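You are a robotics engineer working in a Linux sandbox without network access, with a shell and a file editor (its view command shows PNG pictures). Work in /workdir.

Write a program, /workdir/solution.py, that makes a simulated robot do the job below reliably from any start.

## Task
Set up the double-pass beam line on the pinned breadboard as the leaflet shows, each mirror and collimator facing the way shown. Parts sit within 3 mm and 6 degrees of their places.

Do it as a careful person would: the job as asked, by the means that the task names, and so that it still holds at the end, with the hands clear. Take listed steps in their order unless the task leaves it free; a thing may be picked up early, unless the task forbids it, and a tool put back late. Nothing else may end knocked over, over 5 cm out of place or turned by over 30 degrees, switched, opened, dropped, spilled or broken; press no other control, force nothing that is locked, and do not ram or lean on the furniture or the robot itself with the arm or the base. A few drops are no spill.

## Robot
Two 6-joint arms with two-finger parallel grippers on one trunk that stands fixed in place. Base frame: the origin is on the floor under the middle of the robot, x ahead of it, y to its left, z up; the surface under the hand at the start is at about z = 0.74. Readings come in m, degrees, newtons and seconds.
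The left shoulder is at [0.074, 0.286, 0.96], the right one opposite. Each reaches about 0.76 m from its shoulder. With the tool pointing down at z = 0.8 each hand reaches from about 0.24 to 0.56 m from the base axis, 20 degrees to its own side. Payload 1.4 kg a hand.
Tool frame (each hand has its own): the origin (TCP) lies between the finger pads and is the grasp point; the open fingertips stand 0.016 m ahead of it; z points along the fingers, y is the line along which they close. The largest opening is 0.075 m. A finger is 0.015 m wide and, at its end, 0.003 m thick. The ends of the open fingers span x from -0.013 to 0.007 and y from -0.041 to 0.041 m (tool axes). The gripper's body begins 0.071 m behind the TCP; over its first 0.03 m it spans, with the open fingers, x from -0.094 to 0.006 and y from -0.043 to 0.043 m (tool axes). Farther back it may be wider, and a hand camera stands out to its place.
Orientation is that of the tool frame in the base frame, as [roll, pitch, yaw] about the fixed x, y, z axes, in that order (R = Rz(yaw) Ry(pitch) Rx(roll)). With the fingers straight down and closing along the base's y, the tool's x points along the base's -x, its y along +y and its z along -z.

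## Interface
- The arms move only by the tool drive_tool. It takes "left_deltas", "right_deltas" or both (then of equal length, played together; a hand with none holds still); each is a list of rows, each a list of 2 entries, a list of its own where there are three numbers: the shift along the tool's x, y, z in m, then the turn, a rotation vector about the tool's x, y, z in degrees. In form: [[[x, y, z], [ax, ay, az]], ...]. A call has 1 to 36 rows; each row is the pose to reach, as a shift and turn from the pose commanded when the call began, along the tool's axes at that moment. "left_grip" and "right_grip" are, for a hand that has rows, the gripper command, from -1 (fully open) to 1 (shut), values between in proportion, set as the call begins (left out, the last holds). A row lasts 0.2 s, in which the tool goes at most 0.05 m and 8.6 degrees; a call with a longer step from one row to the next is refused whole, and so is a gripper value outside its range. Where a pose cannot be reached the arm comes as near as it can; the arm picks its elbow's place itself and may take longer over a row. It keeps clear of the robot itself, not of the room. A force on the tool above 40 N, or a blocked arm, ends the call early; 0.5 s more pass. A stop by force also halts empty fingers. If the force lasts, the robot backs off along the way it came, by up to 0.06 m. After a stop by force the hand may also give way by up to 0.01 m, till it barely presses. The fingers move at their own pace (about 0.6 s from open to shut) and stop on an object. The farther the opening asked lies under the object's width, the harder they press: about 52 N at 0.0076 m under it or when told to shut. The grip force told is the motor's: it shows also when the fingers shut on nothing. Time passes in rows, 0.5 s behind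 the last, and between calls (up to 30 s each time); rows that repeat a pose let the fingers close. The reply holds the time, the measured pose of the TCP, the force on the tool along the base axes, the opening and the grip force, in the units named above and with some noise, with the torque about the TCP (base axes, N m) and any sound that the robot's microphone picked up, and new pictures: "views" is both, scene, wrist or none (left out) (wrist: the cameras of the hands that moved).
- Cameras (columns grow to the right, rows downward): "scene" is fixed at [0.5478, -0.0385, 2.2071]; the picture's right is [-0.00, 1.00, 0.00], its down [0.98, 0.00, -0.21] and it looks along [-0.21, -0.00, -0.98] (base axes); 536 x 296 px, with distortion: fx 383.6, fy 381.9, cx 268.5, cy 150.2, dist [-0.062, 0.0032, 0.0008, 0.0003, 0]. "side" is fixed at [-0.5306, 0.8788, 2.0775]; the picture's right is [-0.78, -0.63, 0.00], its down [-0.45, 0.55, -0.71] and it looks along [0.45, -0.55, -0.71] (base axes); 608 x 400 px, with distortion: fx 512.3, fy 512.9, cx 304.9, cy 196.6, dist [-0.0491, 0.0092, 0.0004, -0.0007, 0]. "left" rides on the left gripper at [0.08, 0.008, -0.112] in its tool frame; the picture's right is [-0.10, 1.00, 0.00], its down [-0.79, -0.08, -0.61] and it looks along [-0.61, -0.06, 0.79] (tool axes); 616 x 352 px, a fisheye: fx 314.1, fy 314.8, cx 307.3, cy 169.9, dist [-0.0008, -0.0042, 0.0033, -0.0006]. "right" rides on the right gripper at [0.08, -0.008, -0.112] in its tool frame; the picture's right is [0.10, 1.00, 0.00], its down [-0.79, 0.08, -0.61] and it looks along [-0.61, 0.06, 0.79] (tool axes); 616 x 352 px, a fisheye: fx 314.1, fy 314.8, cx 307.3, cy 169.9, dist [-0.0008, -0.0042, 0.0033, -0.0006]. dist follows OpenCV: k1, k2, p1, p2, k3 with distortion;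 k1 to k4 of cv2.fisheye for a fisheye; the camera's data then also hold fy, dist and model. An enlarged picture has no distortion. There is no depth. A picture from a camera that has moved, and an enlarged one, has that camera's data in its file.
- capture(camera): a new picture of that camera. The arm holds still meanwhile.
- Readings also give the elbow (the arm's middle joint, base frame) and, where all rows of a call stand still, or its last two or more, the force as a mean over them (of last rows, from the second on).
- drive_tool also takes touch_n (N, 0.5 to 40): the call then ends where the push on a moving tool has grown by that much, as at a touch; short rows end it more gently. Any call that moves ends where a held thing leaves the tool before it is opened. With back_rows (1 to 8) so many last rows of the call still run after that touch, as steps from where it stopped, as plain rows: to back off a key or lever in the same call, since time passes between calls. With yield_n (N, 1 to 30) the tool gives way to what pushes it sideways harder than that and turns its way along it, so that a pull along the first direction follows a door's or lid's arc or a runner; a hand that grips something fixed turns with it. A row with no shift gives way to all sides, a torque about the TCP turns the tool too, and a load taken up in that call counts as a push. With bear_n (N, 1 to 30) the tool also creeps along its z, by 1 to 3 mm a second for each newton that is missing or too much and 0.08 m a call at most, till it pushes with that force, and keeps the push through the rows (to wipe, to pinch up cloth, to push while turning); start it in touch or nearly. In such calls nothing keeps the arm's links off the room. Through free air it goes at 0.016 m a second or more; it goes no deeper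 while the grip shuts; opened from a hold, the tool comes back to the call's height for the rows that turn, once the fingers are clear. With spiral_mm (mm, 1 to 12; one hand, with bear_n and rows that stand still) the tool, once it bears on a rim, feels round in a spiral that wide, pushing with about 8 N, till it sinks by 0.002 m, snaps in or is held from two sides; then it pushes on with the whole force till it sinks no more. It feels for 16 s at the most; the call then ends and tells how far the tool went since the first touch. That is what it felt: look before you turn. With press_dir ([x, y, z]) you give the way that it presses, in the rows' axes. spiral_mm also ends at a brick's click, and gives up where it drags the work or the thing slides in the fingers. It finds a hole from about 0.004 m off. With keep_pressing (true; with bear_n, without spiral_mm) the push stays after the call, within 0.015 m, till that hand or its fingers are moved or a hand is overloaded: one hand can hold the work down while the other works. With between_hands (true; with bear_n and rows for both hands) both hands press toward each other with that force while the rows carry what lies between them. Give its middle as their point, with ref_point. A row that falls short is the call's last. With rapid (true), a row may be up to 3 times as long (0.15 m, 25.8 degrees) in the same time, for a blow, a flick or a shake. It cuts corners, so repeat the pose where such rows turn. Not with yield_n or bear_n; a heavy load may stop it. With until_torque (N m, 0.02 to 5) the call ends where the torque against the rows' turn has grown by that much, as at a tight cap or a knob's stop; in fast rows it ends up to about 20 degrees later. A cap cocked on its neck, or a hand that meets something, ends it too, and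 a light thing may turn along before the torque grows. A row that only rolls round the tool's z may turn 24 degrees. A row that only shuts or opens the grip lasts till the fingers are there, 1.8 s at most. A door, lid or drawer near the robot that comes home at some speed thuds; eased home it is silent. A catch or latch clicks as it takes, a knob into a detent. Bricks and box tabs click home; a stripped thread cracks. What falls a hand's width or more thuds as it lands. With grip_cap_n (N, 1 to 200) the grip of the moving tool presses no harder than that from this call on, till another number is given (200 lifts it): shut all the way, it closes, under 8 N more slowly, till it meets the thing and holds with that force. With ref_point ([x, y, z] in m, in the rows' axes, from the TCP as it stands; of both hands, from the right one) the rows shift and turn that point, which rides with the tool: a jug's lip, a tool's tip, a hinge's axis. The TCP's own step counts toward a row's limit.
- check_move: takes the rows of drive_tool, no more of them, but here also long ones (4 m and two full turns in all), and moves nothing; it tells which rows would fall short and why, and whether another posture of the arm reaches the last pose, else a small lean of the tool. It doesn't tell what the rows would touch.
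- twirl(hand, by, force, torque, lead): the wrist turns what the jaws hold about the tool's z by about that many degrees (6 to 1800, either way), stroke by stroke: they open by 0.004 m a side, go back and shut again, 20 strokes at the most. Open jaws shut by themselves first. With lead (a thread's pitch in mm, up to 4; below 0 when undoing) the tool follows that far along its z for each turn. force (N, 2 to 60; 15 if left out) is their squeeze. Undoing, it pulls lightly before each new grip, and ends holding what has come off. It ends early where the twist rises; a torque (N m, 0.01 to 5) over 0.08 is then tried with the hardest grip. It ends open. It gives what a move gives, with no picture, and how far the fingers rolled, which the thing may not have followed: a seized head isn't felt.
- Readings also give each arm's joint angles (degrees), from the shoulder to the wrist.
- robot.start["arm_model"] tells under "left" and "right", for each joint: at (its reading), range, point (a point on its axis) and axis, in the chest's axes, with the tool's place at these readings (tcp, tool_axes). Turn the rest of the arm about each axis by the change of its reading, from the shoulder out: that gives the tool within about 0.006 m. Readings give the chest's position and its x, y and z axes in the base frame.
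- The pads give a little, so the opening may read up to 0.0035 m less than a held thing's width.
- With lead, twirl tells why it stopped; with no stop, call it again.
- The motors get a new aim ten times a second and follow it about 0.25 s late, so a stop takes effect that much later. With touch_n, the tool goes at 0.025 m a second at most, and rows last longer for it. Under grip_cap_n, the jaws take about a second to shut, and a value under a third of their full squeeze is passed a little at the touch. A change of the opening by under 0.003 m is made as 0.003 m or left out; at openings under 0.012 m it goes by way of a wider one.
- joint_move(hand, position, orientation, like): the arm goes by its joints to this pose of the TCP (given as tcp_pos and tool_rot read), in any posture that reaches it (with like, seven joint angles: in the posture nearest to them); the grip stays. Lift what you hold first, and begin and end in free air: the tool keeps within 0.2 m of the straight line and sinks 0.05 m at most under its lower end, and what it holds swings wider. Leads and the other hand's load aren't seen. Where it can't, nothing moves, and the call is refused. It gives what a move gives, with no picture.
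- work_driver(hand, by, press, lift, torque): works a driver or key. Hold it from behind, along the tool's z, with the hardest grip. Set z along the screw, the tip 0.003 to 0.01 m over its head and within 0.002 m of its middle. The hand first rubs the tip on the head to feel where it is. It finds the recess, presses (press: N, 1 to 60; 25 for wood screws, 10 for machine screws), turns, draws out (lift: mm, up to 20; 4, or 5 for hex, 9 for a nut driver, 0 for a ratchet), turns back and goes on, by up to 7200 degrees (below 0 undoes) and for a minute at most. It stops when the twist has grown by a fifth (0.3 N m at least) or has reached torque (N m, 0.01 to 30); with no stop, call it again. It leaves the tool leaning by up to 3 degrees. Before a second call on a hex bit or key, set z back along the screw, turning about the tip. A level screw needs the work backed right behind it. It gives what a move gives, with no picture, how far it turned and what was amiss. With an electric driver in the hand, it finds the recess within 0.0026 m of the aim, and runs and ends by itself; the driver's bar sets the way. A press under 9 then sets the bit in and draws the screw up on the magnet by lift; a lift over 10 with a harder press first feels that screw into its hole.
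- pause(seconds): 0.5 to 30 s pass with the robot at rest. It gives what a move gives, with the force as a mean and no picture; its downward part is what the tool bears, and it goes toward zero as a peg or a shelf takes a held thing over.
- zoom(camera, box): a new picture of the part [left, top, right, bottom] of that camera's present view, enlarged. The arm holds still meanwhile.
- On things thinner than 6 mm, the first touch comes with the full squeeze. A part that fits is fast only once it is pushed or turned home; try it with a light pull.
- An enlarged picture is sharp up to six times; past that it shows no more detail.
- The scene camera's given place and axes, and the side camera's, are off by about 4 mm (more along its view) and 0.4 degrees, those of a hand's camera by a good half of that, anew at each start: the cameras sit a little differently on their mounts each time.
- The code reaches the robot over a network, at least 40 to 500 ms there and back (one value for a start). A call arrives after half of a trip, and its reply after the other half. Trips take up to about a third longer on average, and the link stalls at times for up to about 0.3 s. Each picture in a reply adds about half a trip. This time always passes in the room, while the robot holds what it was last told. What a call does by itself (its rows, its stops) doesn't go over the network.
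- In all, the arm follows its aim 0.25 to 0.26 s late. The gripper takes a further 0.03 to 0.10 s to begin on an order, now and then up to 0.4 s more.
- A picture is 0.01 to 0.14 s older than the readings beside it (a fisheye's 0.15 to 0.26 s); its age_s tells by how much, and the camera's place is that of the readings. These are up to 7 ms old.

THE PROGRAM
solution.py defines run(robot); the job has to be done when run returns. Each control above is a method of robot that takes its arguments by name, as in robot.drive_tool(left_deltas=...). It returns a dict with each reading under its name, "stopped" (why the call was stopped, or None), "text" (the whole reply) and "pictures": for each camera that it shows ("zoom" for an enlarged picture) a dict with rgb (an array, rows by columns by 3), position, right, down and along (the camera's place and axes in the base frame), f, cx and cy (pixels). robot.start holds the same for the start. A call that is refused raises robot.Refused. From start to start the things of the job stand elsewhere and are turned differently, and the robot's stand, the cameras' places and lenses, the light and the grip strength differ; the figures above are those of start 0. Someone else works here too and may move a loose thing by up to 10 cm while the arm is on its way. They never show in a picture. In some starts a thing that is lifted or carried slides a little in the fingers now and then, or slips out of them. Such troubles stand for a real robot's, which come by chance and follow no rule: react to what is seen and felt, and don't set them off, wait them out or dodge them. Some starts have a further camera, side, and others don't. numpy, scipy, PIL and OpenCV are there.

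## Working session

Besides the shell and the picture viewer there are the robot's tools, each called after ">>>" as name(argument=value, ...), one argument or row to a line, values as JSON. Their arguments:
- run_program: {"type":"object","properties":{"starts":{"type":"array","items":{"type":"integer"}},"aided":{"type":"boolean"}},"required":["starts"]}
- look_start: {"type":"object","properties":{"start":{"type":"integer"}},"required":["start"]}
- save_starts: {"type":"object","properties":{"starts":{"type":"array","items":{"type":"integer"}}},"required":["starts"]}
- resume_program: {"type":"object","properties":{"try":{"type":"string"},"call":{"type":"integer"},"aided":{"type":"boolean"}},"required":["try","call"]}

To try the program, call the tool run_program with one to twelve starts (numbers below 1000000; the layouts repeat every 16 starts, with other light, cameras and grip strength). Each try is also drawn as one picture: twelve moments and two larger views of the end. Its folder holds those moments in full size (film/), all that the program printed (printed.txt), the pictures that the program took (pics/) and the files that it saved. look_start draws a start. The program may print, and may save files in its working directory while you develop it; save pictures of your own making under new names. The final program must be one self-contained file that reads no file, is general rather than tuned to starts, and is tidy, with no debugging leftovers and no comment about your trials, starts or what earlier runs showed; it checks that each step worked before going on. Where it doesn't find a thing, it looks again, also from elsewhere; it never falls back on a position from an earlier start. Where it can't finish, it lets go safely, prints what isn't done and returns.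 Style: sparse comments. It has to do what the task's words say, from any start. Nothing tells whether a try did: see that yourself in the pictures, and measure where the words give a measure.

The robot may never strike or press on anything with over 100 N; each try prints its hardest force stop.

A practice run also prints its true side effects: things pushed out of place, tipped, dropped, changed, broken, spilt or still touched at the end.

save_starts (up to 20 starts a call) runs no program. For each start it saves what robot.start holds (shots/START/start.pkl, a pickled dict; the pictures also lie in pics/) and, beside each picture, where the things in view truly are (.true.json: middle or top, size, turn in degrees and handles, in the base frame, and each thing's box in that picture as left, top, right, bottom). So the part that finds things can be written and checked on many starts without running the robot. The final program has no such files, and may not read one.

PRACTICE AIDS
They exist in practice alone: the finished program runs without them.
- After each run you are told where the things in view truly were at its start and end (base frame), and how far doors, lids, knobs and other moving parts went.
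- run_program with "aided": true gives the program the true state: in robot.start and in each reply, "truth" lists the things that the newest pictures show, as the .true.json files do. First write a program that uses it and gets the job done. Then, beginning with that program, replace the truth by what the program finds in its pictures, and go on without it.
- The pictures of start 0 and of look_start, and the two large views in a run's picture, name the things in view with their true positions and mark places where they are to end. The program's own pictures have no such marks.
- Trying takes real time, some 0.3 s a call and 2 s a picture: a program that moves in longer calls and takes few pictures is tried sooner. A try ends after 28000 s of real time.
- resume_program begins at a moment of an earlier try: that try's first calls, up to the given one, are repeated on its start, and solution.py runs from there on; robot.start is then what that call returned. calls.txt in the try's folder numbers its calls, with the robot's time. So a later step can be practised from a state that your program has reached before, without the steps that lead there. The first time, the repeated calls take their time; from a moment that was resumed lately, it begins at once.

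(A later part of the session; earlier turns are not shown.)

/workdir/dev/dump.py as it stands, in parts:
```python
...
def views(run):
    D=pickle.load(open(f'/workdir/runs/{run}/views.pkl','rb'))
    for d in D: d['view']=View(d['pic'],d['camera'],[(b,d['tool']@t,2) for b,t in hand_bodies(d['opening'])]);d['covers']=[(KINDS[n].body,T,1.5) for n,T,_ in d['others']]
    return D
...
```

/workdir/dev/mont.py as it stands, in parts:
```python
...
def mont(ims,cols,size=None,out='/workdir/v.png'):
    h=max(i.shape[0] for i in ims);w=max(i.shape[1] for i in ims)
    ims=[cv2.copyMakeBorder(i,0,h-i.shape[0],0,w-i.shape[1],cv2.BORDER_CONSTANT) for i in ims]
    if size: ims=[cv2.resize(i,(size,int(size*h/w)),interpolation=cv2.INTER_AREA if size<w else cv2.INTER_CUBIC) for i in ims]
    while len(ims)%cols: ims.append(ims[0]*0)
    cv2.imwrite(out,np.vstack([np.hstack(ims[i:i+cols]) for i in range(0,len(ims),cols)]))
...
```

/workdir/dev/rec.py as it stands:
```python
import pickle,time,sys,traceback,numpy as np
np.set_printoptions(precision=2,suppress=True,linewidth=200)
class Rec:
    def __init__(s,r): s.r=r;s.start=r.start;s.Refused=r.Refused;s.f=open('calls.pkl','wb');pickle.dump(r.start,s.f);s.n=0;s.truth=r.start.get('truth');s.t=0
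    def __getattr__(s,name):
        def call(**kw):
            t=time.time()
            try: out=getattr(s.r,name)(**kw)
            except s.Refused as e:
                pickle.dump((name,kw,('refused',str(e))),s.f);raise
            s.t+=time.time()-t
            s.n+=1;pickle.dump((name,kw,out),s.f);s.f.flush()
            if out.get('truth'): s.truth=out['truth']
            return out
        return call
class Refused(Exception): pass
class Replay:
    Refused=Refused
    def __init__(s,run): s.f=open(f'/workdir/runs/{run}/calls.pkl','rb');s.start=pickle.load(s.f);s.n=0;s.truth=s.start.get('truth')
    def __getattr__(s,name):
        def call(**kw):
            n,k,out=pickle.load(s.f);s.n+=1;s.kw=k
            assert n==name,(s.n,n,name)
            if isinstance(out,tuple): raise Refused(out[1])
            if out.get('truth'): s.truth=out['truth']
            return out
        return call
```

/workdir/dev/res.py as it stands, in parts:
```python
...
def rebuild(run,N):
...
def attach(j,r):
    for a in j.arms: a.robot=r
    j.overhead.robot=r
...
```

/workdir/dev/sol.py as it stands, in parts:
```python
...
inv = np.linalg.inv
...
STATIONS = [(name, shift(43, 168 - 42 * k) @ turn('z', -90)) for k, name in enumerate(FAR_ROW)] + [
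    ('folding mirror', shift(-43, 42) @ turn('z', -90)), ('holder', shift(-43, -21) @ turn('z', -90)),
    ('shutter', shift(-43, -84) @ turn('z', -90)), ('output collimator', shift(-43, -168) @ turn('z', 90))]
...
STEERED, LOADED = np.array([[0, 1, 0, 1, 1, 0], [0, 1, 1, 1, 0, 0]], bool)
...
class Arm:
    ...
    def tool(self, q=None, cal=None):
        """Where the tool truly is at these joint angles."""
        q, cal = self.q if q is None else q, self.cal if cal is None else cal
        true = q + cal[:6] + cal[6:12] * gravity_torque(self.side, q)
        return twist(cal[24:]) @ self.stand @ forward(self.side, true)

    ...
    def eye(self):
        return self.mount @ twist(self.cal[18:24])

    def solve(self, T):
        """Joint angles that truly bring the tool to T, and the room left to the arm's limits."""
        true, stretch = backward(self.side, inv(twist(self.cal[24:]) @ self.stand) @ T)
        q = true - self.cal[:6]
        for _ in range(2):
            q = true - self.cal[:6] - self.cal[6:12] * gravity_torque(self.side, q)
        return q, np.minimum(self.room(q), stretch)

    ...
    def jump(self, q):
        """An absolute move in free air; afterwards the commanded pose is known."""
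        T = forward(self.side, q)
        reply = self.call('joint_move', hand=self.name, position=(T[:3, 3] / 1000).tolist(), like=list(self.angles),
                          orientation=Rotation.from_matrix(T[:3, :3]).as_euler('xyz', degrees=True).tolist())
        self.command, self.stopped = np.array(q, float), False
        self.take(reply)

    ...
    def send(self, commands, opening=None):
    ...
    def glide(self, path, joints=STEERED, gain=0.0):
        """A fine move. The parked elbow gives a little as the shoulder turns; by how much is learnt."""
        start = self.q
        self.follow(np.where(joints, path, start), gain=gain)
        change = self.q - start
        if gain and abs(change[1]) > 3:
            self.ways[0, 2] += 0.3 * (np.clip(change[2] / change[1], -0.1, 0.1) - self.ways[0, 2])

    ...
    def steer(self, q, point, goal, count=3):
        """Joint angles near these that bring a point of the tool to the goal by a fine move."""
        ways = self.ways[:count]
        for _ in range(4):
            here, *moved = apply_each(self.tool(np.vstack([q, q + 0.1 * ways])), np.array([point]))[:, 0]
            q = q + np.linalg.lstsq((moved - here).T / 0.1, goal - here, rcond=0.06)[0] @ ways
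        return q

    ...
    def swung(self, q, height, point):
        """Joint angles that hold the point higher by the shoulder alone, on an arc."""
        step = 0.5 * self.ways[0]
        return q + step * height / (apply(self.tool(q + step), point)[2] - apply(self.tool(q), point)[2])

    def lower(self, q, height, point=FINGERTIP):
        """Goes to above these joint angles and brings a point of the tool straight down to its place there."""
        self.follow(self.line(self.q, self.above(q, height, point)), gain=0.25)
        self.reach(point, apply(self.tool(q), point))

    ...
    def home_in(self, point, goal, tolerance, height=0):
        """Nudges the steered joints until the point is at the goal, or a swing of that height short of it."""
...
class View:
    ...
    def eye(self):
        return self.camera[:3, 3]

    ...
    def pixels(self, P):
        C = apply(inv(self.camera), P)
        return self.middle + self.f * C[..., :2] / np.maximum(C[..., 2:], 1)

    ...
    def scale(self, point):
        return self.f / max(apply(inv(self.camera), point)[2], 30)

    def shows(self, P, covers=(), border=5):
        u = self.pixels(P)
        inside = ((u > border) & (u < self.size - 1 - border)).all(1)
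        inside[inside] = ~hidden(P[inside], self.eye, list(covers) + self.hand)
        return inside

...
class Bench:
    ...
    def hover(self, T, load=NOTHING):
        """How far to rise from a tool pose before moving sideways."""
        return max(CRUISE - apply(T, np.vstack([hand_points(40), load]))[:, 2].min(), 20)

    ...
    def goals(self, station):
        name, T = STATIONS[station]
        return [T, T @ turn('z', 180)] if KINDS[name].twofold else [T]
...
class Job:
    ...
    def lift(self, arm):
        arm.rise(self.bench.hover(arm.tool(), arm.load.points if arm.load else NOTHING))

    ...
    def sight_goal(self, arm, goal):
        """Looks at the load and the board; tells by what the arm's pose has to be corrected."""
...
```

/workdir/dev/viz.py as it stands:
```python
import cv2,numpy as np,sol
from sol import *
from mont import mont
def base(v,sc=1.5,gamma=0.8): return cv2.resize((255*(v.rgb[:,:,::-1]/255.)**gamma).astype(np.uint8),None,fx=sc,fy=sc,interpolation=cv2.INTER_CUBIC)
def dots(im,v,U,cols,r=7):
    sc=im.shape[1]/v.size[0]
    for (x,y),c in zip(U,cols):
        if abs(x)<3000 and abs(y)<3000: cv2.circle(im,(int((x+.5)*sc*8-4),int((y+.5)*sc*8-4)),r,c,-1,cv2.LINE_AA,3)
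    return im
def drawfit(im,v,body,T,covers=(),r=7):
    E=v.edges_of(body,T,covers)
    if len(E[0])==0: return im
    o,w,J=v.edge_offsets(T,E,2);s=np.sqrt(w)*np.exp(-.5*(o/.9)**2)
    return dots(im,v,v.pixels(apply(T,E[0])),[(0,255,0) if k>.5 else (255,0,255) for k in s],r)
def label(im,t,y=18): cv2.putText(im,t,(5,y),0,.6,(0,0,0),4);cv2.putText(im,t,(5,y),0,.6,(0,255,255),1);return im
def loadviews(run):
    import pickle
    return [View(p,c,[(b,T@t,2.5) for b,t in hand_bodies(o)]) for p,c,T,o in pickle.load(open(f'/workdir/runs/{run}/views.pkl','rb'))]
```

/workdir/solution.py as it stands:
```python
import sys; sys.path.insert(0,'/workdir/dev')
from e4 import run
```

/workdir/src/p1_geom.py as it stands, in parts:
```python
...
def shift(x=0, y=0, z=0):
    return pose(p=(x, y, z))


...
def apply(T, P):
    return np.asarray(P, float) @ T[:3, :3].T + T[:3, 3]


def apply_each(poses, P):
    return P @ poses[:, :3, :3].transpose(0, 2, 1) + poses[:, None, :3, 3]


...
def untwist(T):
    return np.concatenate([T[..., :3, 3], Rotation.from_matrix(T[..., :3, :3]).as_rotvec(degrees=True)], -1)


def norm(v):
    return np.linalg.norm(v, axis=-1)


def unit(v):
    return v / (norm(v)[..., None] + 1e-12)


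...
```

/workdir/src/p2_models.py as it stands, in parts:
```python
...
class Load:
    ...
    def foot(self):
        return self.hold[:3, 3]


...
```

```bash
cd /workdir && cat src/p6* src/p7*
```

```text
# ---------------------------------------------------------------- the job

class Job:
    def __init__(self, robot):
        self.arms = [Arm(robot, name, shift(-500, 0, -752)) for name in ('right', 'left')]
        self.overhead, self.bench = Overhead(robot, self.arms), Bench(self.arms)
        self.active = None

    @staticmethod
    def rest_angles(arm):
        return backward(arm.side, shift(160, 570 * arm.side, 1000) @ tool_down(70 * arm.side))[0]

    def find_board(self):
        for arm in self.arms:
            arm.jump(self.rest_angles(arm))
        first = self.overhead.stand
        for guess in board_guesses(self.overhead.look((0, 0, 0), 950), 220):
            self.overhead.stand = inv(guess) @ first
            fit = fit_board(self.overhead.look((0, 0, 0), 320), spread(15, 15, 7, 0.4, 0.4, 3))
            if fit:
                self.overhead.stand = inv(fit.T) @ self.overhead.stand
                board = inv(self.overhead.stand)
                for arm in self.arms:
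                    arm.stand = inv(shift(*board[:2, 3], 752) @ turn('z', heading(board)))
                return fit
        raise Trouble('the breadboard was not found')

    def find_leaflet(self):
        for look in (lambda: self.look_at((200, 0, 60), 440, 350), lambda: self.overhead.look((220, 0, 60), 560)):
            if (view := look()) and (T := locate_leaflet(view)) is not None:
                self.bench.leaflet = (leaflet_stand(215), T)
                return
            self.park()

    def search(self, view, closer, fallen):
        """Adds the missing parts that show in a view, taking a closer look at each candidate."""
        bench = self.bench
        clutter = Clutter(view, bench.covers() + [(*bench.leaflet, 0)])
        while (point := clutter.spot(0.12 if fallen else 0.25)) is not None:
            doubtful = [part for part in bench.parts if part.score < 0.58 and not fallen]
            stances = {name: bench.stances(name, point, fallen) for name in bench.missing() + [p.name for p in doubtful]}
            if not stances:
                return
            found = recognise(closer(point), point, stances, bench.covers()) if fallen or not on_board(point) else []
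            if found and bench.add(Part(found[0].name, found[0].T, found[0].score), 0.5 if fallen else 0.44):
                clutter.explain(bench.covers())
            else:
                clutter.dismiss(point)

    def survey(self, near=(0, 0, 0)):
        """Looks for all parts whose place is not known: from above, then with the hands' cameras."""
        def nearest_first(xs, ys):
            return sorted(product(xs, ys, [0]), key=lambda point: norm(np.subtract(point, near)))

        self.park()
        for fallen, tile in product((False, True), nearest_first((-130, 130), (-240, 20, 280))):
            if self.bench.missing() or not fallen:
                self.search(self.overhead.look(tile, 460), lambda point: self.overhead.look(point, 190), fallen)
        for spot in nearest_first((-180, -60, 60, 170), range(-290, 351, 128)):
            if self.bench.missing() and (view := self.look_at(spot, 330, 280)):
                self.search(view, lambda point: view, True)

    def look_at(self, point, distance, size, yaw=0):
        """A picture of a point from whichever hand gets there, or None."""
        arms = self.arms[::-1] if point[1] > 0 else self.arms
        for further, arm, lean, more in product((0, 60, 120), arms, (0, 15, -15, 30, 45), (0, -30, 30)):
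            q = self.viewpoint(arm, point, distance + further, yaw + more, lean)
            if q is not None:
                self.travel(arm, q, opening=0)
                return arm.look(size, point)

    def travel(self, arm, q, opening=None):
        """Goes to these joint angles, in a bow if the hand or its load would not stay clear otherwise."""
        if self.active not in (None, arm):
            self.park()
        self.active = arm
        points = np.vstack([hand_points(round(max(arm.opening, opening or 0))), arm.load.points if arm.load else NOTHING])
        path = np.array([arm.q] + arm.line(arm.q, q))
        swell = np.sin(np.pi * np.linspace(0, 1, len(path))) ** 2

        def margins(way):
            return np.c_[apply_each(arm.tool(way), points)[..., 2].min(1), self.bench.gap(arm, way, points), arm.room(way)]

        extra = min(len(path), 20) * swell[:, None] * (1, 0.5, 0)
        needed = np.minimum(margins(path[[0, -1]]).min(0), (CRUISE, 20, 10)) - 3 + extra
        best = None
        for bow in BOWS:
            way = path + swell[:, None] * bow
            lack = (needed - margins(way)).max()
            if not best or lack < best[0]:
                best = (lack, way)
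            if lack <= 0:
                break
        arm.follow(best[1][1:], opening)

    def park(self):
        if self.active:
            self.travel(self.active, self.rest_angles(self.active))
        self.active = None

    def viewpoint(self, arm, target, distance, yaw, lean, roll=0):
        """Joint angles from which the target shows just ahead of the fingers, or None."""
        T = tool_down(yaw, lean, roll)
        ray = (T @ arm.eye)[:3, :3] @ unit(np.array([0, -0.25, 1]))
        T[:3, 3] = np.asarray(target) - distance * ray - (T @ arm.eye)[:3, 3]
        q, room = arm.solve(T)
        clear = apply(T, hand_points(0))[:, 2].min() > CRUISE + 20 and self.bench.gap(arm, q[None], hand_points(0))[0] > 20
        return q if clear and room > 20 else None

    def sight_board(self, arm, view):
        """Fits the board, calibrates the arm with it and corrects the view."""
        fit = fit_board(view, arm.board_doubt(), self.bench.covers())
        if fit:
            arm.learn(inv(view.camera) @ fit.T, fit.cov)
            view.move(inv(fit.T))
        return fit

    def calibrate(self, arm):
        """Looks at the board from many postures, first from afar."""
        rng = np.random.default_rng(0)
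        options = []
        for _ in range(600):
            target = (rng.uniform(-20, 20), rng.uniform(-130, 130), 0)
            distance, yaw = rng.uniform(230, 370), rng.uniform(-100, 100)
            q = self.viewpoint(arm, target, distance, yaw, rng.uniform(-20, 35), rng.uniform(-20, 20))
            if q is not None:
                options.append((q, distance - 2 * abs(yaw)))
        options = np.array([q for q, ease in sorted(options, key=lambda o: -o[1])])
        chosen = [0]
        for _ in range(24):
            self.travel(arm, options[chosen[-1]], opening=0)
            self.sight_board(arm, arm.look(280))
            if len(arm.sightings) >= 12:
                return
            gaps = norm((options[:, None] - options[chosen]) * (1.5, 1.5, 1, 1, 1.5, 0.6)).min(1)
            chosen.append(int(gaps[:max(len(options) * len(chosen) // 4, 1)].argmax()))
        raise Trouble(f'the {arm.name} arm does not see the breadboard well enough')


    def overlook(self, arm, q, point):
        """Joint angles above these from which a point shows well."""
        best = None
        for nod in range(0, 40, 3):
            look = q + (0, 0, 0, nod, 0, 0)
            look = arm.above(look, self.bench.hover(arm.tool(look)))
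            if nod and (arm.room(look) < 6 or self.bench.gap(arm, look[None], hand_points(60))[0] < 5):
                break
            best, seen = look, apply(inv(arm.tool(look) @ arm.eye), point)
            if -seen[1] < 0.3 * seen[2]:
                break
        return best

    def sight(self, view, part, slack):
        """The best sighting of a part near its known pose, whichever way it faces."""
        def attempt(T, *sigmas):
            doubt = level_doubt(T, slack, slack, *sigmas, 2 * slack)
            return Sighting(view, part.name, T, doubt, slack, self.bench.covers(part))

        ways = [part] if part.kind.twofold else [part, Part(part.name, part.T @ turn('z', 180))]
        return max((likelier(attempt(way.settled, 0.6, 0.2, 0.2), attempt(way.T, 3, 2, 2)) for way in ways),
                   key=lambda sighting: sighting.score + sighting.facing)

    def locate(self, arm, part):
        """Looks at a loose part and tells how far it is from where it was thought. If not there, it is struck off."""
        bench, view = self.bench, arm.look(280, part.middle)
        best = self.sight(view, part, 4)
        if best.score < 0.6:
            names = {other.name for other in bench.parts if other.station is None} | set(bench.missing())
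            stances = {name: bench.stances(name, part.middle, name == part.name) for name in sorted(names)}
            for found in recognise(view, part.middle, stances, bench.covers(part))[:1]:
                best = likelier(best, found)
        if best.score < 0.45 or best.name != part.name:
            bench.parts.remove(part)
            bench.mistakes.append(part)
            bench.add(Part(best.name, best.T, best.score), 0.55)
            raise Trouble(f'the {part.name} is not where it was seen')
        change = untwist(inv(part.T) @ best.T)
        part.T, part.score = best.T, max(best.score, part.score)
        bench.note_slot(part)
        return max(norm(change[:3]), norm(change[3:]))

    def approach(self, carry):
        """Poises the open fingers just over the part and tells how far; None if the carry no longer suits it."""
        arm, part, bench = carry.arm, carry.part, self.bench
        spare = bench.spare(arm, part, part.T, carry.grasp, carry.width, carry.skew)
        self.travel(arm, self.overlook(arm, arm.solve(carry.target)[0], part.middle), carry.width + spare)
        arm.jump(arm.command)
        for look in range(4):
            change = self.locate(arm, part)
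            if change > 12 or bench.spare(arm, part, part.T, carry.grasp, carry.width, carry.skew, 1.5) < spare:
                return None
            top = max(apply(part.T, part.kind.body.corners)[:, 2].max() + 5, 48)
            over = top - apply(carry.target, hand_points(round(arm.opening)))[:, 2].min()
            if look and change < 3.5:
                return over
            if look:
                arm.rise(bench.hover(arm.tool()))
            arm.lower(arm.above(arm.solve(carry.target)[0], over), bench.hover(carry.target) - over)

    def pick(self, carry):
        """Takes the part up; False if the carry has to be planned anew."""
        arm, part = carry.arm, carry.part
        if (over := self.approach(carry)) is None:
            self.lift(arm)
            return False
        opening, spot = arm.opening, carry.target[:3, 3]
        there = arm.home_in((0, 0, 0), spot + (0, 0, over), (0.5, 0.4, 0.4))
        if there:
            arm.reach((0, 0, 0), spot)
        if not there or not arm.home_in((0, 0, 0), spot, (0.2, 0.3, 0.3)):
            raise Trouble(f'the fingers did not get round the {part.name}')
        arm.grip(0)
        if not arm.holds(carry.width):
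            arm.grip(opening)
            raise Trouble(f'the {part.name} was not gripped squarely')
        arm.load = Load(part, inv(arm.tool()) @ turned(part.T, carry.skew), carry.grasp, carry.width)
        self.lift(arm)
        return True

    def lift(self, arm):
        arm.rise(self.bench.hover(arm.tool(), arm.load.points if arm.load else NOTHING))

    def sight_load(self, arm, view):
        """Sees how the part sits in the fingers."""
        load, tool = arm.load, view.camera @ inv(arm.eye)
        if not arm.holds(load.width):
            raise Trouble(f'the {load.part.name} has slipped')
        doubt = level_doubt(load.anchor, 0.7, 0.7, 0.7, 0.5, 0.25, 0.4)
        best = Sighting(view, load.part.name, tool @ load.anchor, doubt, 3)
        if best.score < load.score - 0.1 or norm(untwist(inv(tool @ load.anchor) @ best.T)[:3]) > 2.2:
            doubt = level_doubt(load.hold, 5, 1.5, 5, 1.5, 8, 1.5)
            for x, z, angle in sorted(product((0, -6, 6), (0, -5, 5, 10), (0, -12, 12, -25, 25)), key=norm):
                start = tool @ shift(x, 0, z) @ turn('y', angle) @ load.hold
                best = likelier(best, Sighting(view, load.part.name, start, doubt, 3))
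                if best.score > load.score - 0.04:
                    break
            if best.score < 0.4:
                raise Trouble(f'the {load.part.name} is not seen in the fingers')
            load.anchor = inv(tool) @ best.T
        load.hold, load.part.T, load.score = inv(tool) @ best.T, best.T, max(best.score, 0.6)

    def sight_goal(self, arm, goal):
        """Looks at the load and the board; tells by what the arm's pose has to be corrected."""
        part = arm.load.part
        view = arm.look(280, apply(arm.tool() @ arm.load.hold, (0, 0, 10)))
        self.sight_load(arm, view)
        self.sight_board(arm, view)
        correction = view.camera @ inv(arm.tool() @ arm.eye)
        for holder, slot in self.bench.slots():
            if norm(slot[:3, 3] - goal[:3, 3]) < 5:
                doubt = level_doubt(holder.T, 0.6, 0.6, 0.1, 0.1, 0.1, 1)
                sighting = Sighting(view, holder.name, holder.T, doubt, 1.5, self.bench.covers(holder))
                if sighting.score > 0.45:
                    correction = holder.T @ inv(sighting.T) @ correction
        part.T = correction @ arm.tool() @ arm.load.hold
        return correction

    def spare(self, arm, goal):
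        load = arm.load
        return self.bench.spare(arm, load.part, goal, inv(load.hold), load.width, 0, 2.5)

    def seat(self, arm, goal):
        """Lines the load up just over the pins or the slot, and lets it down until it is home."""
        load, bench = arm.load, self.bench
        entry = POST_HEIGHT if load.part.name in HOLDER_OF else PIN_HEIGHT
        # The camera judges least well along its view, so further tries vary the aim that way.
        along = unit((goal @ inv(load.hold))[:3, 0] * (1, 1, 0))
        variations, correction = [0, 0, 1.2, -1.2, 2.2, -2.2], np.eye(4)
        for attempt in range(9):
            wanted = shift(*(variations[0] * along + (0, 0, entry))) @ goal
            q = arm.swung(arm.solve(inv(correction) @ wanted @ inv(load.hold))[0], 6, load.foot)
            arm.lower(q, bench.hover(arm.tool(q), load.points), load.foot)
            for look in range(4):
                correction = self.sight_goal(arm, goal)
                aim = inv(correction) @ wanted
                there = arm.steer(arm.q, load.foot, aim[:3, 3])
                askew = untwist(inv(aim) @ arm.tool(there) @ load.hold)[3:]
                if max(norm(askew[:2]) / 2.5, abs(askew[2]) / 1.5) > 1 + attempt / 6:
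                    break
                if look and (abs(there - arm.q)[3:5] < 0.2 + 0.03 * look).all():
                    if self.press(arm, goal, aim, entry):
                        return
                    variations.append(variations.pop(0))
                    break
                arm.home_in(load.foot, aim[:3, 3], (0.35, 0.12, 0.14), 6)
            self.lift(arm)
            if not self.spare(arm, goal):
                break
        raise Trouble(f'the {load.part.name} did not go home')

    def press(self, arm, goal, aim, entry):
        """Swings the load in by the shoulder alone, then pushes it straight home."""
        foot = arm.load.foot
        inside = arm.swung(arm.q, aim[2, 3] - 2 - apply(arm.tool(), foot)[2], foot)
        home = arm.above(inside, -entry - 1, foot)
        arm.glide(list(np.linspace(arm.q, inside, 9)[1:]) + arm.line(inside, home, 0.25))
        self.sight_goal(arm, goal)
        return is_home(arm.load.part.T, goal, 1.4)

    def put(self, arm, goal):
        """Carries the load over and sets it down."""
        load, bench = arm.load, self.bench
        T = goal @ inv(load.hold)
        self.travel(arm, arm.above(arm.solve(T)[0], bench.hover(T, load.points)))
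        self.sight_load(arm, arm.look(280, apply(arm.tool() @ load.hold, (0, 0, 10))))
        if not self.spare(arm, goal):
            raise Trouble(f'the {load.part.name} has shifted too much in the fingers')
        if on_board(goal[:3, 3]):
            self.seat(arm, goal)
        else:
            self.set_down(arm, goal)
        self.let_go(arm, goal)

    def set_down(self, arm, goal):
        T = shift(z=-3) @ goal @ inv(arm.load.hold)
        arm.lower(arm.solve(T)[0], self.bench.hover(T, arm.load.points), arm.load.foot)

    def let_go(self, arm, goal):
        arm.grip(arm.load.width + np.clip(self.spare(arm, goal), 8, 12))
        arm.load.part.T, arm.load = goal, None
        self.lift(arm)

    def put_aside(self, arm):
        """Sets the load down on a free spot, upright if the hand can do that."""
        load, bench = arm.load, self.bench
        upright, crowding = bench.free_spots(load.part)
        for rest in load.part.kind.rests:
            spots = upright @ rest
            costs = crowding + bench.strain(arm, spots @ inv(load.hold)) + norm(spots[:, :3, 3] - arm.tool()[:3, 3]) / 600
            for k in np.argsort(costs)[:150]:
                if np.isfinite(costs[k]) and self.spare(arm, spots[k]):
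                    return self.put(arm, spots[k])
        self.travel(arm, arm.above(arm.solve(load.source @ inv(load.hold))[0], CRUISE))
        self.set_down(arm, load.source)
        self.let_go(arm, load.source)

    def recover(self, arm):
        """Gets the hand up and empty."""
        if arm.load and not arm.holds(arm.load.width):
            self.bench.parts.remove(arm.load.part)
            arm.load = None
        self.lift(arm)
        if arm.stopped:
            arm.jump(arm.q)
        if arm.load:
            self.put_aside(arm)

    def attempt(self, step, *arguments):
        """Takes a step and tells whether it went through; if not, the hand is brought back to a safe state."""
        for tries in range(5):
            try:
                self.recover(self.active) if tries else step(*arguments)
                return not tries
            except Trouble as trouble:
                print(trouble)
        raise Trouble(f'the {self.active.name} arm cannot get clear')

    def judge(self, view, part, station):
        """Notes whether a part sits at its station; False if the view does not show it well."""
        sighting = self.sight(view, part, 2)
        home = [goal for goal in self.bench.goals(station) if is_home(sighting.T, goal)]
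        if sighting.score > 0.45:
            part.T, part.station = (home[0], station) if home else (sighting.T, None)
            part.score = 1.0 if home else sighting.score
        return sighting.score > 0.45

    def confirm(self, part, station, view=None):
        """Checks that a part sits at its station, from further sides if need be."""
        shown = False
        for yaw in (None, 0, -40, 40):
            if yaw is not None or not view:
                view = self.look_at(part.middle, 210, 280, yaw or 0)
            if view:
                self.sight_board(self.active, view)
                shown |= self.judge(view, part, station)
            if shown and (part.station is not None or yaw is not None):
                return
        self.bench.parts.remove(part)

    def perform(self, carry):
        arm, part = carry.arm, carry.part
        if self.pick(carry):
            self.put(arm, carry.goal)
            if carry.station is not None:
                self.travel(arm, self.overlook(arm, arm.above(arm.q, -30), part.middle))
                self.confirm(part, carry.station, arm.look(280, part.middle))

    def inspect(self):
        """Checks once more all parts that have been set."""
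        bench = self.bench
        unchecked = [part for station in range(len(STATIONS)) if (part := bench.seated(station))]
        while unchecked:
            first = unchecked.pop(0)
            view = self.look_at(first.middle, 230, 280)
            self.confirm(first, first.station, view)
            for part in [part for part in unchecked if view and view.shows(apply(part.T, part.kind.body.corners)).all()]:
                sighting = self.sight(view, part, 2)
                if sighting.score > 0.55 and is_home(sighting.T, part.T):
                    unchecked.remove(part)

    def work(self):
        bench = self.bench
        self.find_board()
        for arm in self.arms:
            self.calibrate(arm)
        self.find_leaflet()
        for _ in range(4):
            self.attempt(self.survey)
            for _ in range(45):
                if not (carry := bench.next_carry()):
                    break
                carry.part.carries += 1
                if not self.attempt(self.perform, carry):
                    carry.part.failures.append((carry.arm, carry.grasp))
                if carry.part not in bench.parts:
                    self.attempt(self.survey, carry.part.middle)
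            if self.attempt(self.inspect) and not bench.undone():
                return

    def finish(self):
        """Lets go, takes the hands away and tells what is not done."""
        arm = self.active
        if arm and arm.load:
            with suppress(Trouble):
                lowest = min(apply(arm.tool(), arm.load.points), key=lambda point: point[2])
                arm.rise((0 if on_board(lowest) else TABLE) - lowest[2])
            with suppress(Trouble):
                self.let_go(arm, arm.tool() @ arm.load.hold)
        with suppress(Trouble):
            self.park()
        for name, T in self.bench.undone():
            print(f'not done: the {name} at x {T[0, 3]:.0f}, y {T[1, 3]:.0f} mm on the breadboard')


def run(robot):
    job = Job(robot)
    try:
        job.work()
    except Trouble as trouble:
        print(trouble)
    job.finish()
```

>>> resume_program(
  try="020_start37",
  call=133,
)

```text
start 37: the program ran to its end; ended at 688 s after 142 calls; force stops 0; side effects: dp holder is still touched; picture: runs/021_start37/film.png
truly, at the start (base frame, m): input collimator middle [0.643, 0.183, 0.763], turned 134.0 degrees; isolator middle [0.377, -0.109, 0.762], turned 100.0 degrees; splitter block middle [0.327, 0.025, 0.762], turned -112.0 degrees; modulator middle [0.327, -0.26, 0.766], turned 127.0 degrees; iris mount middle [0.585, 0.245, 0.767], turned 93.0 degrees; end mirror middle [0.471, 0.204, 0.763], turned 105.0 degrees; folding mirror middle [0.434, -0.333, 0.763], turned -36.0 degrees; shutter block middle [0.396, 0.21, 0.763], turned -27.0 degrees; output collimator middle [0.406, -0.172, 0.763], turned 120.0 degrees; slotted holder middle [0.558, 0.183, 0.757], turned 89.0 degrees; slotted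 holder middle [0.751, 0.181, 0.757], turned 60.0 degrees; slotted holder middle [0.39, 0.298, 0.757], turned 88.0 degrees; slotted holder middle [0.412, -0.021, 0.757], turned -137.0 degrees; half-wave plate middle [0.589, -0.374, 0.77], turned -90.0 degrees; framed lens middle [0.589, -0.326, 0.77], turned -90.0 degrees; quarter-wave plate middle [0.517, -0.326, 0.77], turned -90.0 degrees
truly, at the end (base frame, m): input collimator middle [0.643, 0.183, 0.763], turned 134.0 degrees; isolator middle [0.377, -0.109, 0.762], turned 100.0 degrees; splitter block middle [0.327, 0.025, 0.762], turned -112.0 degrees; modulator middle [0.327, -0.26, 0.766], turned 127.0 degrees; iris mount middle [0.585, 0.245, 0.767], turned 93.0 degrees; end mirror middle [0.471, 0.204, 0.763], turned 105.0 degrees; folding mirror middle [0.434, -0.333, 0.763], turned -36.0 degrees; shutter block middle [0.396, 0.21, 0.763], turned -27.0 degrees; output collimator middle [0.406, -0.172, 0.763], turned 120.0 degrees; slotted holder middle [0.558, 0.183, 0.757], turned 89.0 degrees; slotted holder middle [0.751, 0.181, 0.757], turned 60.0 degrees; slotted holder middle [0.39, 0.298, 0.757], turned 88.0 degrees; slotted holder middle [0.583, -0.152, 0.79], turned -91.0 degrees; half-wave plate middle [0.589, -0.374, 0.77], turned -90.0 degrees; framed lens middle [0.589, -0.326, 0.77], turned -90.0 degrees; quarter-wave plate middle [0.517, -0.326, 0.77], turned -90.0 degrees
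```

```bash
cd /workdir && cat runs/021_start37/log.txt; cat runs/021_start37/printed.txt | tail -5; cat dev/res.py dev/drive.py; ls runs/021_start37
```

```text
start [0.9, -0.4, 5.9, 0.2]
 push [1.0, 0.2, 4.1, 0.4]
wiggle (1, 0) [0.8, -0.0, 5.7, -0.1] (0, 2) [2.0, 0.6, 3.9, 0.1] (1.8, 1) [0.8, 0.4, -0.5, 0.4] seen [0.4 0.4 0.3 0.3 0.8 0.5]
wiggle (0, 1.3) [0.2, 0.8, 6.0, 0.2] (0, 2) [0.0, 0.7, -1.3, 0.2] seen [ 0.4  0.2 -0.   0.2  0.   0.3]
wiggle (-1, 0) [-0.4, -0.3, 6.6, 0.1] (0, 2) [1.0, 0.9, -0.7, 0.3] seen [0.4 1.5 0.5 0.2 0.4 0.2]
wiggle (0, -1.3) [0.2, -3.1, 8.4, -0.3] (0, 2) [-0.3, -3.5, 6.7, -0.3] (1.8, 1) [-0.0, -4.0, 7.1, 0.0] (2.5, 1) [1.0, -9.6, 6.5, 0.4] (3.2, 1) [-0.4, -17.3, 6.9, 0.9] seen [ -0.3 -16.8   7.4  -2.7  -0.2   1.1]
wiggle (1.3, 1.3) [3.9, -2.9, 9.7, 0.0] (0, 2) [4.1, -2.6, 7.8, -0.0] (1.8, 1) [4.4, -3.3, 8.1, 0.3] (2.5, 1) [4.3, -4.7, 8.3, 1.0] (3.2, 1) [4.6, -11.3, 7.2, 1.6] seen [  3.2 -11.2   7.1  -2.5   0.8   1.5]
wiggle (-1.3, -1.3) [-1.4, -1.5, 8.8, -0.1] (0, 2) [-0.9, -1.0, 7.1, -0.1] (1.8, 1) [-1.3, -2.4, 7.4, 0.2] (2.5, 1) [-1.4, -4.6, 7.7, 0.6] (3.2, 1) [-1.5, -11.2, 7.0, 1.2] seen [ -1.4 -11.1   7.3  -1.5  -0.6   1.3]
     ['the right tool went since the first touch: [-0.0002, 0.0001, -0.0034]'] [2.2, 1.6, 10.3]
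spiral (1, 0) [4.4, -6.7, 8.3, 0.1] [5.1, -18.7, 5.0, -0.4] seen [  6.8 -19.9   7.7 -13.2  -2.9  -0.2]
spiral (0, 1.3) [0.1, 1.0, 1.2, 0.1] seen [ 0.3  1.6  0.5  0.2 -0.5  0.2]
     ['the right tool went since the first touch: [-0.0002, 0.0, -0.0035]'] [4.6, 1.8, 12.0]
spiral (-1, 0) [-0.1, -1.6, 9.7, -0.1] [3.3, -18.4, 5.3, -0.5] seen [  4.8 -19.8   7.8 -13.3  -3.5  -0.2]
     ['the right tool went since the first touch: [0.0001, -0.0003, -0.0033]'] [-0.2, 0.3, 10.4]
spiral (0, -1.3) [-0.2, -2.1, 9.6, -0.1] [6.2, -19.2, 5.8, 0.3] seen [  5.3 -21.4   8.5 -13.8  -4.3   0.2]
     ['the right tool went since the first touch: [0.0143, 0.0041, -0.0029]'] [5.5, 2.1, 12.7]
spiral (1.3, 1.3) [2.9, -3.7, 10.1, 0.1] [8.8, -20.0, 6.0, 0.1] seen [  7.1 -19.7   7.6  -5.   -0.5  -0. ]
     ['the right tool went since the first touch: [0.0099, 0.003, -0.0057]'] [5.2, 1.3, 11.1]
spiral (-1.3, -1.3) [-1.7, -3.1, 10.1, 0.2] [4.5, -16.2, 4.9, 0.6] seen [  3.2 -18.1   6.8  -9.5  -3.1   0.5]
"""rebuilds the job's state at call N of a recorded run (with that run's code), then hands over to the live robot"""
from rec import *
import importlib.util,os
class Reached(BaseException): pass
def rebuild(run,N):
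    spec=importlib.util.spec_from_file_location('old',f'/workdir/runs/{run}/sol.py');old=importlib.util.module_from_spec(spec);sys.modules['old']=old;spec.loader.exec_module(old)
    c=f'/workdir/runs/{run}/state{N}.pkl'
    if os.path.exists(c): return old,pickle.load(open(c,'rb'))
    class R(Replay):
        def __getattr__(s,name):
            if s.n>=N: raise Reached
            return Replay.__getattr__(s,name)
    import io,contextlib
    j=old.Job(R(run))
    with contextlib.redirect_stdout(io.StringIO()):
        try: j.work()
        except Reached: pass
    for a in j.arms: a.robot=None
    j.overhead.robot=None
    pickle.dump(j,open(c,'wb'));return old,j
def attach(j,r):
    for a in j.arms: a.robot=r
    j.overhead.robot=r
if __name__=='__main__': old,j=rebuild(sys.argv[1],int(sys.argv[2]));a=j.active;print(a.name,a.load and a.load.part.name,a.q)
"""development wrapper: logs the job's steps, draws its sightings"""
from rec import *
import sol,os
from sol import *
from viz import *
def hook(cls,name,after):
    f=getattr(cls,name)
    def g(*a,**k):
        try: out=f(*a,**k)
        except Trouble as e: say(f'!! {name}: {e}');raise
        after(out,*a,**k);return out
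    setattr(cls,name,g)
S={}
def say(*a): print(f"[{S['r'].n} {time.time()-S['t']:.0f}s]",*a,file=S['log'],flush=True)
def setup(r,logname='log.txt'):
    S.update(r=r,t=time.time(),log=open(logname,'w'))
    from t6 import desc
    hook(Bench,'next_carry',lambda c,b: say('\n== CARRY',desc(c) if c else None))
    hook(Job,'survey',lambda o,j,*a: say('survey missing',j.bench.missing(),[(p.name[:6],*p.T[:2,3].round().astype(int).tolist(),round(heading(p.T)),round(float(p.score),2)) for p in j.bench.parts if p.station is None]))
    hook(Job,'find_leaflet',lambda o,j: say('leaflet',untwist(j.bench.leaflet[1])))
    hook(Job,'calibrate',lambda o,j,a: say('cal',a.name,a.cal[:6],a.cal[18:24],np.abs(a.board_errors(a.cal,a.sightings)).mean(0)))
    f=Job.sight
    def sight(j,view,part,slack):
        o=f(j,view,part,slack);say(f' sight {part.name} {o.score:.2f}',untwist(inv(part.T)@o.T),'z',o.T[2,3].round(1));return o
    Job.sight=sight
    hook(Arm,'reach',lambda o,a,p,g: say(' reach mm',apply(a.tool(),p)-g,'give %.3f'%a.ways[0,2]))
    h=Arm.home_in
    def hi(a,p,g,t,height=0):
        n=S['r'].n;o=h(a,p,g,t,height);say(' home_in',o,S['r'].n-n,'nudges',(a.swung(a.steer(a.q,p,g),height,p)-a.q)[STEERED]);return o
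    Arm.home_in=hi
    hook(Arm,'grip',lambda o,a,w: say(f' grip {w:.0f} -> {a.opening:.1f}'))
    g=Job.sight_load
    def sl(j,arm,view):
        L=arm.load;an=L.anchor;tool=view.camera@inv(arm.eye);g(j,arm,view);s=Sighting(view,L.part.name,L.part.T,level_doubt(L.hold,5,1.5,5,1.5,8,1.5),2)
        def d(h): return np.r_[h[:3,3]-an[:3,3],untwist(h@inv(an))[3:]].round(1).tolist()
        say(f' load {L.score:.2f}',d(L.hold),'SLID' if L.anchor is not an else '',f'free {s.score:.2f}',d(inv(tool)@s.T))
    Job.sight_load=sl
    hook(Job,'sight_board',lambda o,j,a,v: len(a.sightings)>12 and say(' board',(f'{o.score:.2f} n{o.count}',untwist(o.T).round(2).tolist(),np.sqrt(o.cov.diagonal()).round(2).tolist()) if o else None))
    hook(Job,'sight_goal',lambda o,j,a,goal: say(' off goal',untwist(inv(goal)@a.load.part.T),'corr',None if o is None else apply(o,goal[:3,3])-goal[:3,3]))
    hook(Job,'press',lambda o,*a: say(' PRESS',o))
    hook(Job,'judge',lambda o,j,v,p,k: say(' JUDGE',p.name,k,p.station,o))
    hook(Job,'inspect',lambda o,j: say('INSPECTED undone',[n for n,_ in j.bench.undone()]))
    for n in('perform','recover','work'): hook(Job,n,lambda *a:None)
def run(robot):
    r=Rec(robot);setup(r);open('sol.py','w').write(open(sol.__file__).read())
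    try: sol.run(r)
    except Exception: say(traceback.format_exc());print('CRASH',traceback.format_exc()[-300:])
    say('end; robot time',round(r.t))
calls.pkl
calls.txt
film
film.png
log.txt
pics
printed.txt
solution.py
```

```bash
cd /workdir && cat dev/dump.py dev/rec.py dev/mont.py; ls runs/021_start37/pics | tail -3
```

```text
"""replays a run and stores every close sighting: (call, what, name, picture, camera, tool, opening, T, others)"""
from drive import *
def dump(run):
    r=Replay(run);D=[];j=Job(r)
    def keep(what,view,part,T):
        a=j.active;D.append(dict(n=r.n,what=what,name=part.name,pic=dict(rgb=view.rgb,f=view.f,cx=view.middle[0],cy=view.middle[1]),view=view,tool0=view.camera@inv(a.eye),cam0=view.camera.copy(),opening=a.opening,T=T,others=[(p.name,p.T,p.station) for p in j.bench.parts if p is not part]))
    f=Job.sight
    def sight(j,view,part,slack):
        o=f(j,view,part,slack);keep('seated' if slack<3 else 'loose',view,part,o.T);return o
    Job.sight=sight
    g=Job.sight_load
    def sl(j,arm,view): g(j,arm,view);keep('held',view,arm.load.part,arm.load.part.T)
    Job.sight_load=sl
    G=[];gr=Arm.grip
    def grip(a,w): gr(a,w);G.append(dict(n=r.n,w=w,tool=a.tool(),eye=a.eye,cal=a.cal.copy(),lead=a.lead.copy(),arm=a.name,q=a.q))
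    Arm.grip=grip
    try: j.work()
    except Exception as e: print(r.n,repr(e)[:200])
    for d in D:
        v=d.pop('view');M=v.camera@inv(d.pop('cam0'));d.update(camera=v.camera,tool=M@d.pop('tool0'),T=M@d['T'],board=not np.allclose(M,np.eye(4)) or d['what']=='seated')
    pickle.dump(G,open(f'/workdir/runs/{run}/grips.pkl','wb'));pickle.dump(D,open(f'/workdir/runs/{run}/views.pkl','wb'));print(len(D))
def views(run):
    D=pickle.load(open(f'/workdir/runs/{run}/views.pkl','rb'))
    for d in D: d['view']=View(d['pic'],d['camera'],[(b,d['tool']@t,2) for b,t in hand_bodies(d['opening'])]);d['covers']=[(KINDS[n].body,T,1.5) for n,T,_ in d['others']]
    return D
def crop(d,T=None,sc=3,w=200,draw=True):
    v=d['view'];T=d['T'] if T is None else T;b=KINDS[d['name']].body;im=base(v,sc,0.75)
    if draw: drawfit(im,v,b,T,d['covers'],9)
    c=(v.pixels(apply(T,b.corners)).min(0)+v.pixels(apply(T,b.corners)).max(0))/2*sc;h=int(w*sc/2)
    return cv2.getRectSubPix(im,(2*h,2*h),tuple(c.round()+.5))
if __name__=='__main__': dump(sys.argv[1])
import pickle,time,sys,traceback,numpy as np
np.set_printoptions(precision=2,suppress=True,linewidth=200)
class Rec:
    def __init__(s,r): s.r=r;s.start=r.start;s.Refused=r.Refused;s.f=open('calls.pkl','wb');pickle.dump(r.start,s.f);s.n=0;s.truth=r.start.get('truth');s.t=0
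    def __getattr__(s,name):
        def call(**kw):
            t=time.time()
            try: out=getattr(s.r,name)(**kw)
            except s.Refused as e:
                pickle.dump((name,kw,('refused',str(e))),s.f);raise
            s.t+=time.time()-t
            s.n+=1;pickle.dump((name,kw,out),s.f);s.f.flush()
            if out.get('truth'): s.truth=out['truth']
            return out
        return call
class Refused(Exception): pass
class Replay:
    Refused=Refused
    def __init__(s,run): s.f=open(f'/workdir/runs/{run}/calls.pkl','rb');s.start=pickle.load(s.f);s.n=0;s.truth=s.start.get('truth')
    def __getattr__(s,name):
        def call(**kw):
            n,k,out=pickle.load(s.f);s.n+=1;s.kw=k
            assert n==name,(s.n,n,name)
            if isinstance(out,tuple): raise Refused(out[1])
            if out.get('truth'): s.truth=out['truth']
            return out
        return call
import sys,cv2,numpy as np,glob
def mont(ims,cols,size=None,out='/workdir/v.png'):
    h=max(i.shape[0] for i in ims);w=max(i.shape[1] for i in ims)
    ims=[cv2.copyMakeBorder(i,0,h-i.shape[0],0,w-i.shape[1],cv2.BORDER_CONSTANT) for i in ims]
    if size: ims=[cv2.resize(i,(size,int(size*h/w)),interpolation=cv2.INTER_AREA if size<w else cv2.INTER_CUBIC) for i in ims]
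    while len(ims)%cols: ims.append(ims[0]*0)
    cv2.imwrite(out,np.vstack([np.hstack(ims[i:i+cols]) for i in range(0,len(ims),cols)]))
if __name__=='__main__':
    cols=int(sys.argv[1]);size=int(sys.argv[2]);mont([cv2.imread(f) for f in sys.argv[3:]],cols,size)
312_zoom.png
316_zoom.json
316_zoom.png
```

```bash
cd /workdir/dev && export OMP_NUM_THREADS=1 OPENBLAS_NUM_THREADS=1 && python3 - <<'E'
from dump import *
from mont import mont
D=views('020_start37')
c=[]
for d in D:
    if not d['board']: continue
    v=d['view']
    for k,(n,T) in enumerate(STATIONS[:13]):
        if any(s==k for _,_,s in d['others']): continue
        for s in(1,-1):
            p=apply(T,(0,s*21.5,4))
            if v.shows(p[None],d['covers']+[(KINDS[d['name']].body,d['T'],2)],30)[0]:
                r=unit(v.eye-p);c.append((v.scale(p)*(1.3-r[2]),d['n'],v,p))
c.sort(key=lambda x:-x[0]);ims=[];seen=set()
for s,n,v,p in c:
    if n in seen: continue
    seen.add(n);u=v.pixels(p);h=int(7*v.scale(p));im=cv2.getRectSubPix(v.rgb,(2*h,2*h),tuple(u));ims.append(cv2.resize(im[::-1,::-1,::-1],(280,280),interpolation=cv2.INTER_CUBIC))
    if len(ims)==8: break
mont(ims,4)
E
```

```text
(no output)
```

View /workdir/v.png

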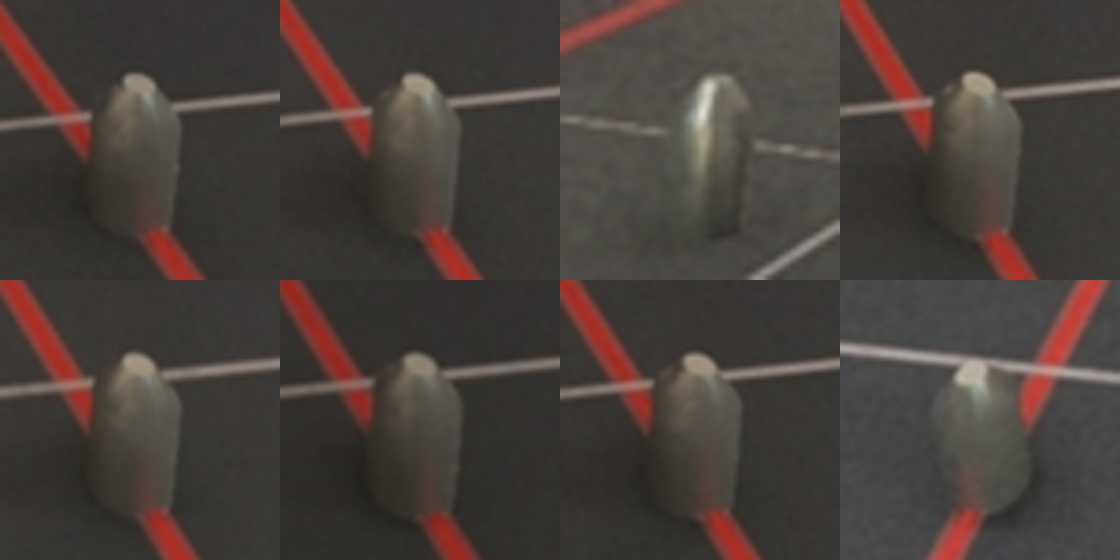

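```bash
cd /workdir && cat > dev/e5.py <<'E'
from res import *
def run(robot):
    o,j=rebuild('020_start37',133);r=Rec(robot);attach(j,r);arm=j.active;L=arm.load;log=open('log.txt','w')
    from old import np,inv,shift,apply,apply_each,untwist,STATIONS,norm,STEERED
    say=lambda *a:print(*a,file=log,flush=True)
    goal=min(j.bench.goals(6),key=lambda g:norm(untwist(inv(g)@L.part.T)))
    st=dict(c=np.eye(4))
    def where(): return untwist(inv(goal)@st['c']@arm.tool()@L.hold)[[0,1,2,5]].round(1).tolist()
    def poise(off):
        j.lift(arm);wanted=goal@shift(*off,7.4)
        q=arm.swung(arm.solve(inv(st['c'])@wanted@inv(L.hold))[0],6,L.foot);arm.lower(q,j.bench.hover(arm.tool(q),L.points),L.foot)
        for look in range(4):
            st['c']=j.sight_goal(arm,goal);aim=inv(st['c'])@wanted;there=arm.steer(arm.q,L.foot,aim[:3,3])
            if look and (abs(there-arm.q)[3:5]<.2+.03*look).all(): break
            arm.home_in(L.foot,aim[:3,3],(.35,.12,.14),6)
        inside=arm.swung(arm.q,aim[2,3]-2.5-apply(arm.tool(),L.foot)[2],L.foot)
        arm.glide(list(np.linspace(arm.q,inside,9)[1:]));return inside
    def wiggle(q,F,A,yaw):
        z=apply_each(arm.tool(np.vstack([q,q+np.eye(6)])),L.foot[None])[:,0,2];Jz=z[1:]-z[0]
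        c=np.where(STEERED,q-F*Jz*[0,.041,0,.18,.18,0]+arm.lead.mean(0),arm.command);c[1]+=arm.lead[0,1]-arm.lead.mean(0)[1];c[5]=q[5]
        t=np.arange(1,25)*np.pi/3;e=np.minimum(1,np.minimum(np.arange(1,25)/2,np.arange(24,0,-1)/3));ramp=np.minimum(np.arange(1,25)/12,1)[:,None]
        c0=np.where(STEERED,q+arm.lead.mean(0),arm.command);c0[1]=q[1]+arm.lead[0,1];c0[5]=q[5]
        rows=c0+(c-c0)*ramp+np.c_[0*t,0*t,0*t,A*np.cos(t),A*np.sin(t),yaw*np.sin(.75*t)]*e[:,None]
        arm.send(list(rows)+[c,c]);return where()
    offs=[(0,0),(1,0),(0,1.3),(-1,0),(0,-1.3),(1.3,1.3),(-1.3,-1.3),(2.2,0),(0,2.2),(-2.2,0),(0,-2.2)]
    for F,A in((6,1.8),(5,2.6)):
        for k,off in enumerate(offs):
            try:
                q=poise(off);out=[where()]
                out+=[wiggle(q,F,A,1.5)]
                if out[-1][2]>2.5: out+=[wiggle(q,F,A+.8,2)]
                j.sight_goal(arm,goal);say(F,A,off,*out,'seen',untwist(inv(goal)@L.part.T).round(1))
            except o.Trouble as e: say(off,e);j.lift(arm);arm.jump(arm.q)
E
sed -i 's/e4/e5/' solution.py; cat solution.py
```

```text
import sys; sys.path.insert(0,'/workdir/dev')
from e5 import run
```

>>> resume_program(
  try="020_start37",
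  call=133,
)

```text
start 37: the program ran to its end; ended at 913 s after 241 calls; force stops 0; side effects: dp holder is still touched; picture: runs/022_start37/film.png
truly, at the start (base frame, m): input collimator middle [0.643, 0.183, 0.763], turned 134.0 degrees; isolator middle [0.377, -0.109, 0.762], turned 100.0 degrees; splitter block middle [0.327, 0.025, 0.762], turned -112.0 degrees; modulator middle [0.327, -0.26, 0.766], turned 127.0 degrees; iris mount middle [0.585, 0.245, 0.767], turned 93.0 degrees; end mirror middle [0.471, 0.204, 0.763], turned 105.0 degrees; folding mirror middle [0.434, -0.333, 0.763], turned -36.0 degrees; shutter block middle [0.396, 0.21, 0.763], turned -27.0 degrees; output collimator middle [0.406, -0.172, 0.763], turned 120.0 degrees; slotted holder middle [0.558, 0.183, 0.757], turned 89.0 degrees; slotted holder middle [0.751, 0.181, 0.757], turned 60.0 degrees; slotted holder middle [0.39, 0.298, 0.757], turned 88.0 degrees; slotted holder middle [0.412, -0.021, 0.757], turned -137.0 degrees; half-wave plate middle [0.589, -0.374, 0.77], turned -90.0 degrees; framed lens middle [0.589, -0.326, 0.77], turned -90.0 degrees; quarter-wave plate middle [0.517, -0.326, 0.77], turned -90.0 degrees
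truly, at the end (base frame, m): input collimator middle [0.643, 0.183, 0.763], turned 134.0 degrees; isolator middle [0.377, -0.109, 0.762], turned 100.0 degrees; splitter block middle [0.327, 0.025, 0.762], turned -112.0 degrees; modulator middle [0.327, -0.26, 0.766], turned 127.0 degrees; iris mount middle [0.585, 0.245, 0.767], turned 93.0 degrees; end mirror middle [0.471, 0.204, 0.763], turned 105.0 degrees; folding mirror middle [0.434, -0.333, 0.763], turned -36.0 degrees; shutter block middle [0.396, 0.21, 0.763], turned -27.0 degrees; output collimator middle [0.406, -0.172, 0.763], turned 120.0 degrees; slotted holder middle [0.558, 0.183, 0.757], turned 89.0 degrees; slotted holder middle [0.751, 0.181, 0.757], turned 60.0 degrees; slotted holder middle [0.39, 0.298, 0.757], turned 88.0 degrees; slotted holder middle [0.613, -0.143, 0.776], turned -90.0 degrees; half-wave plate middle [0.589, -0.374, 0.77], turned -90.0 degrees; framed lens middle [0.589, -0.326, 0.77], turned -90.0 degrees; quarter-wave plate middle [0.517, -0.326, 0.77], turned -90.0 degrees
```

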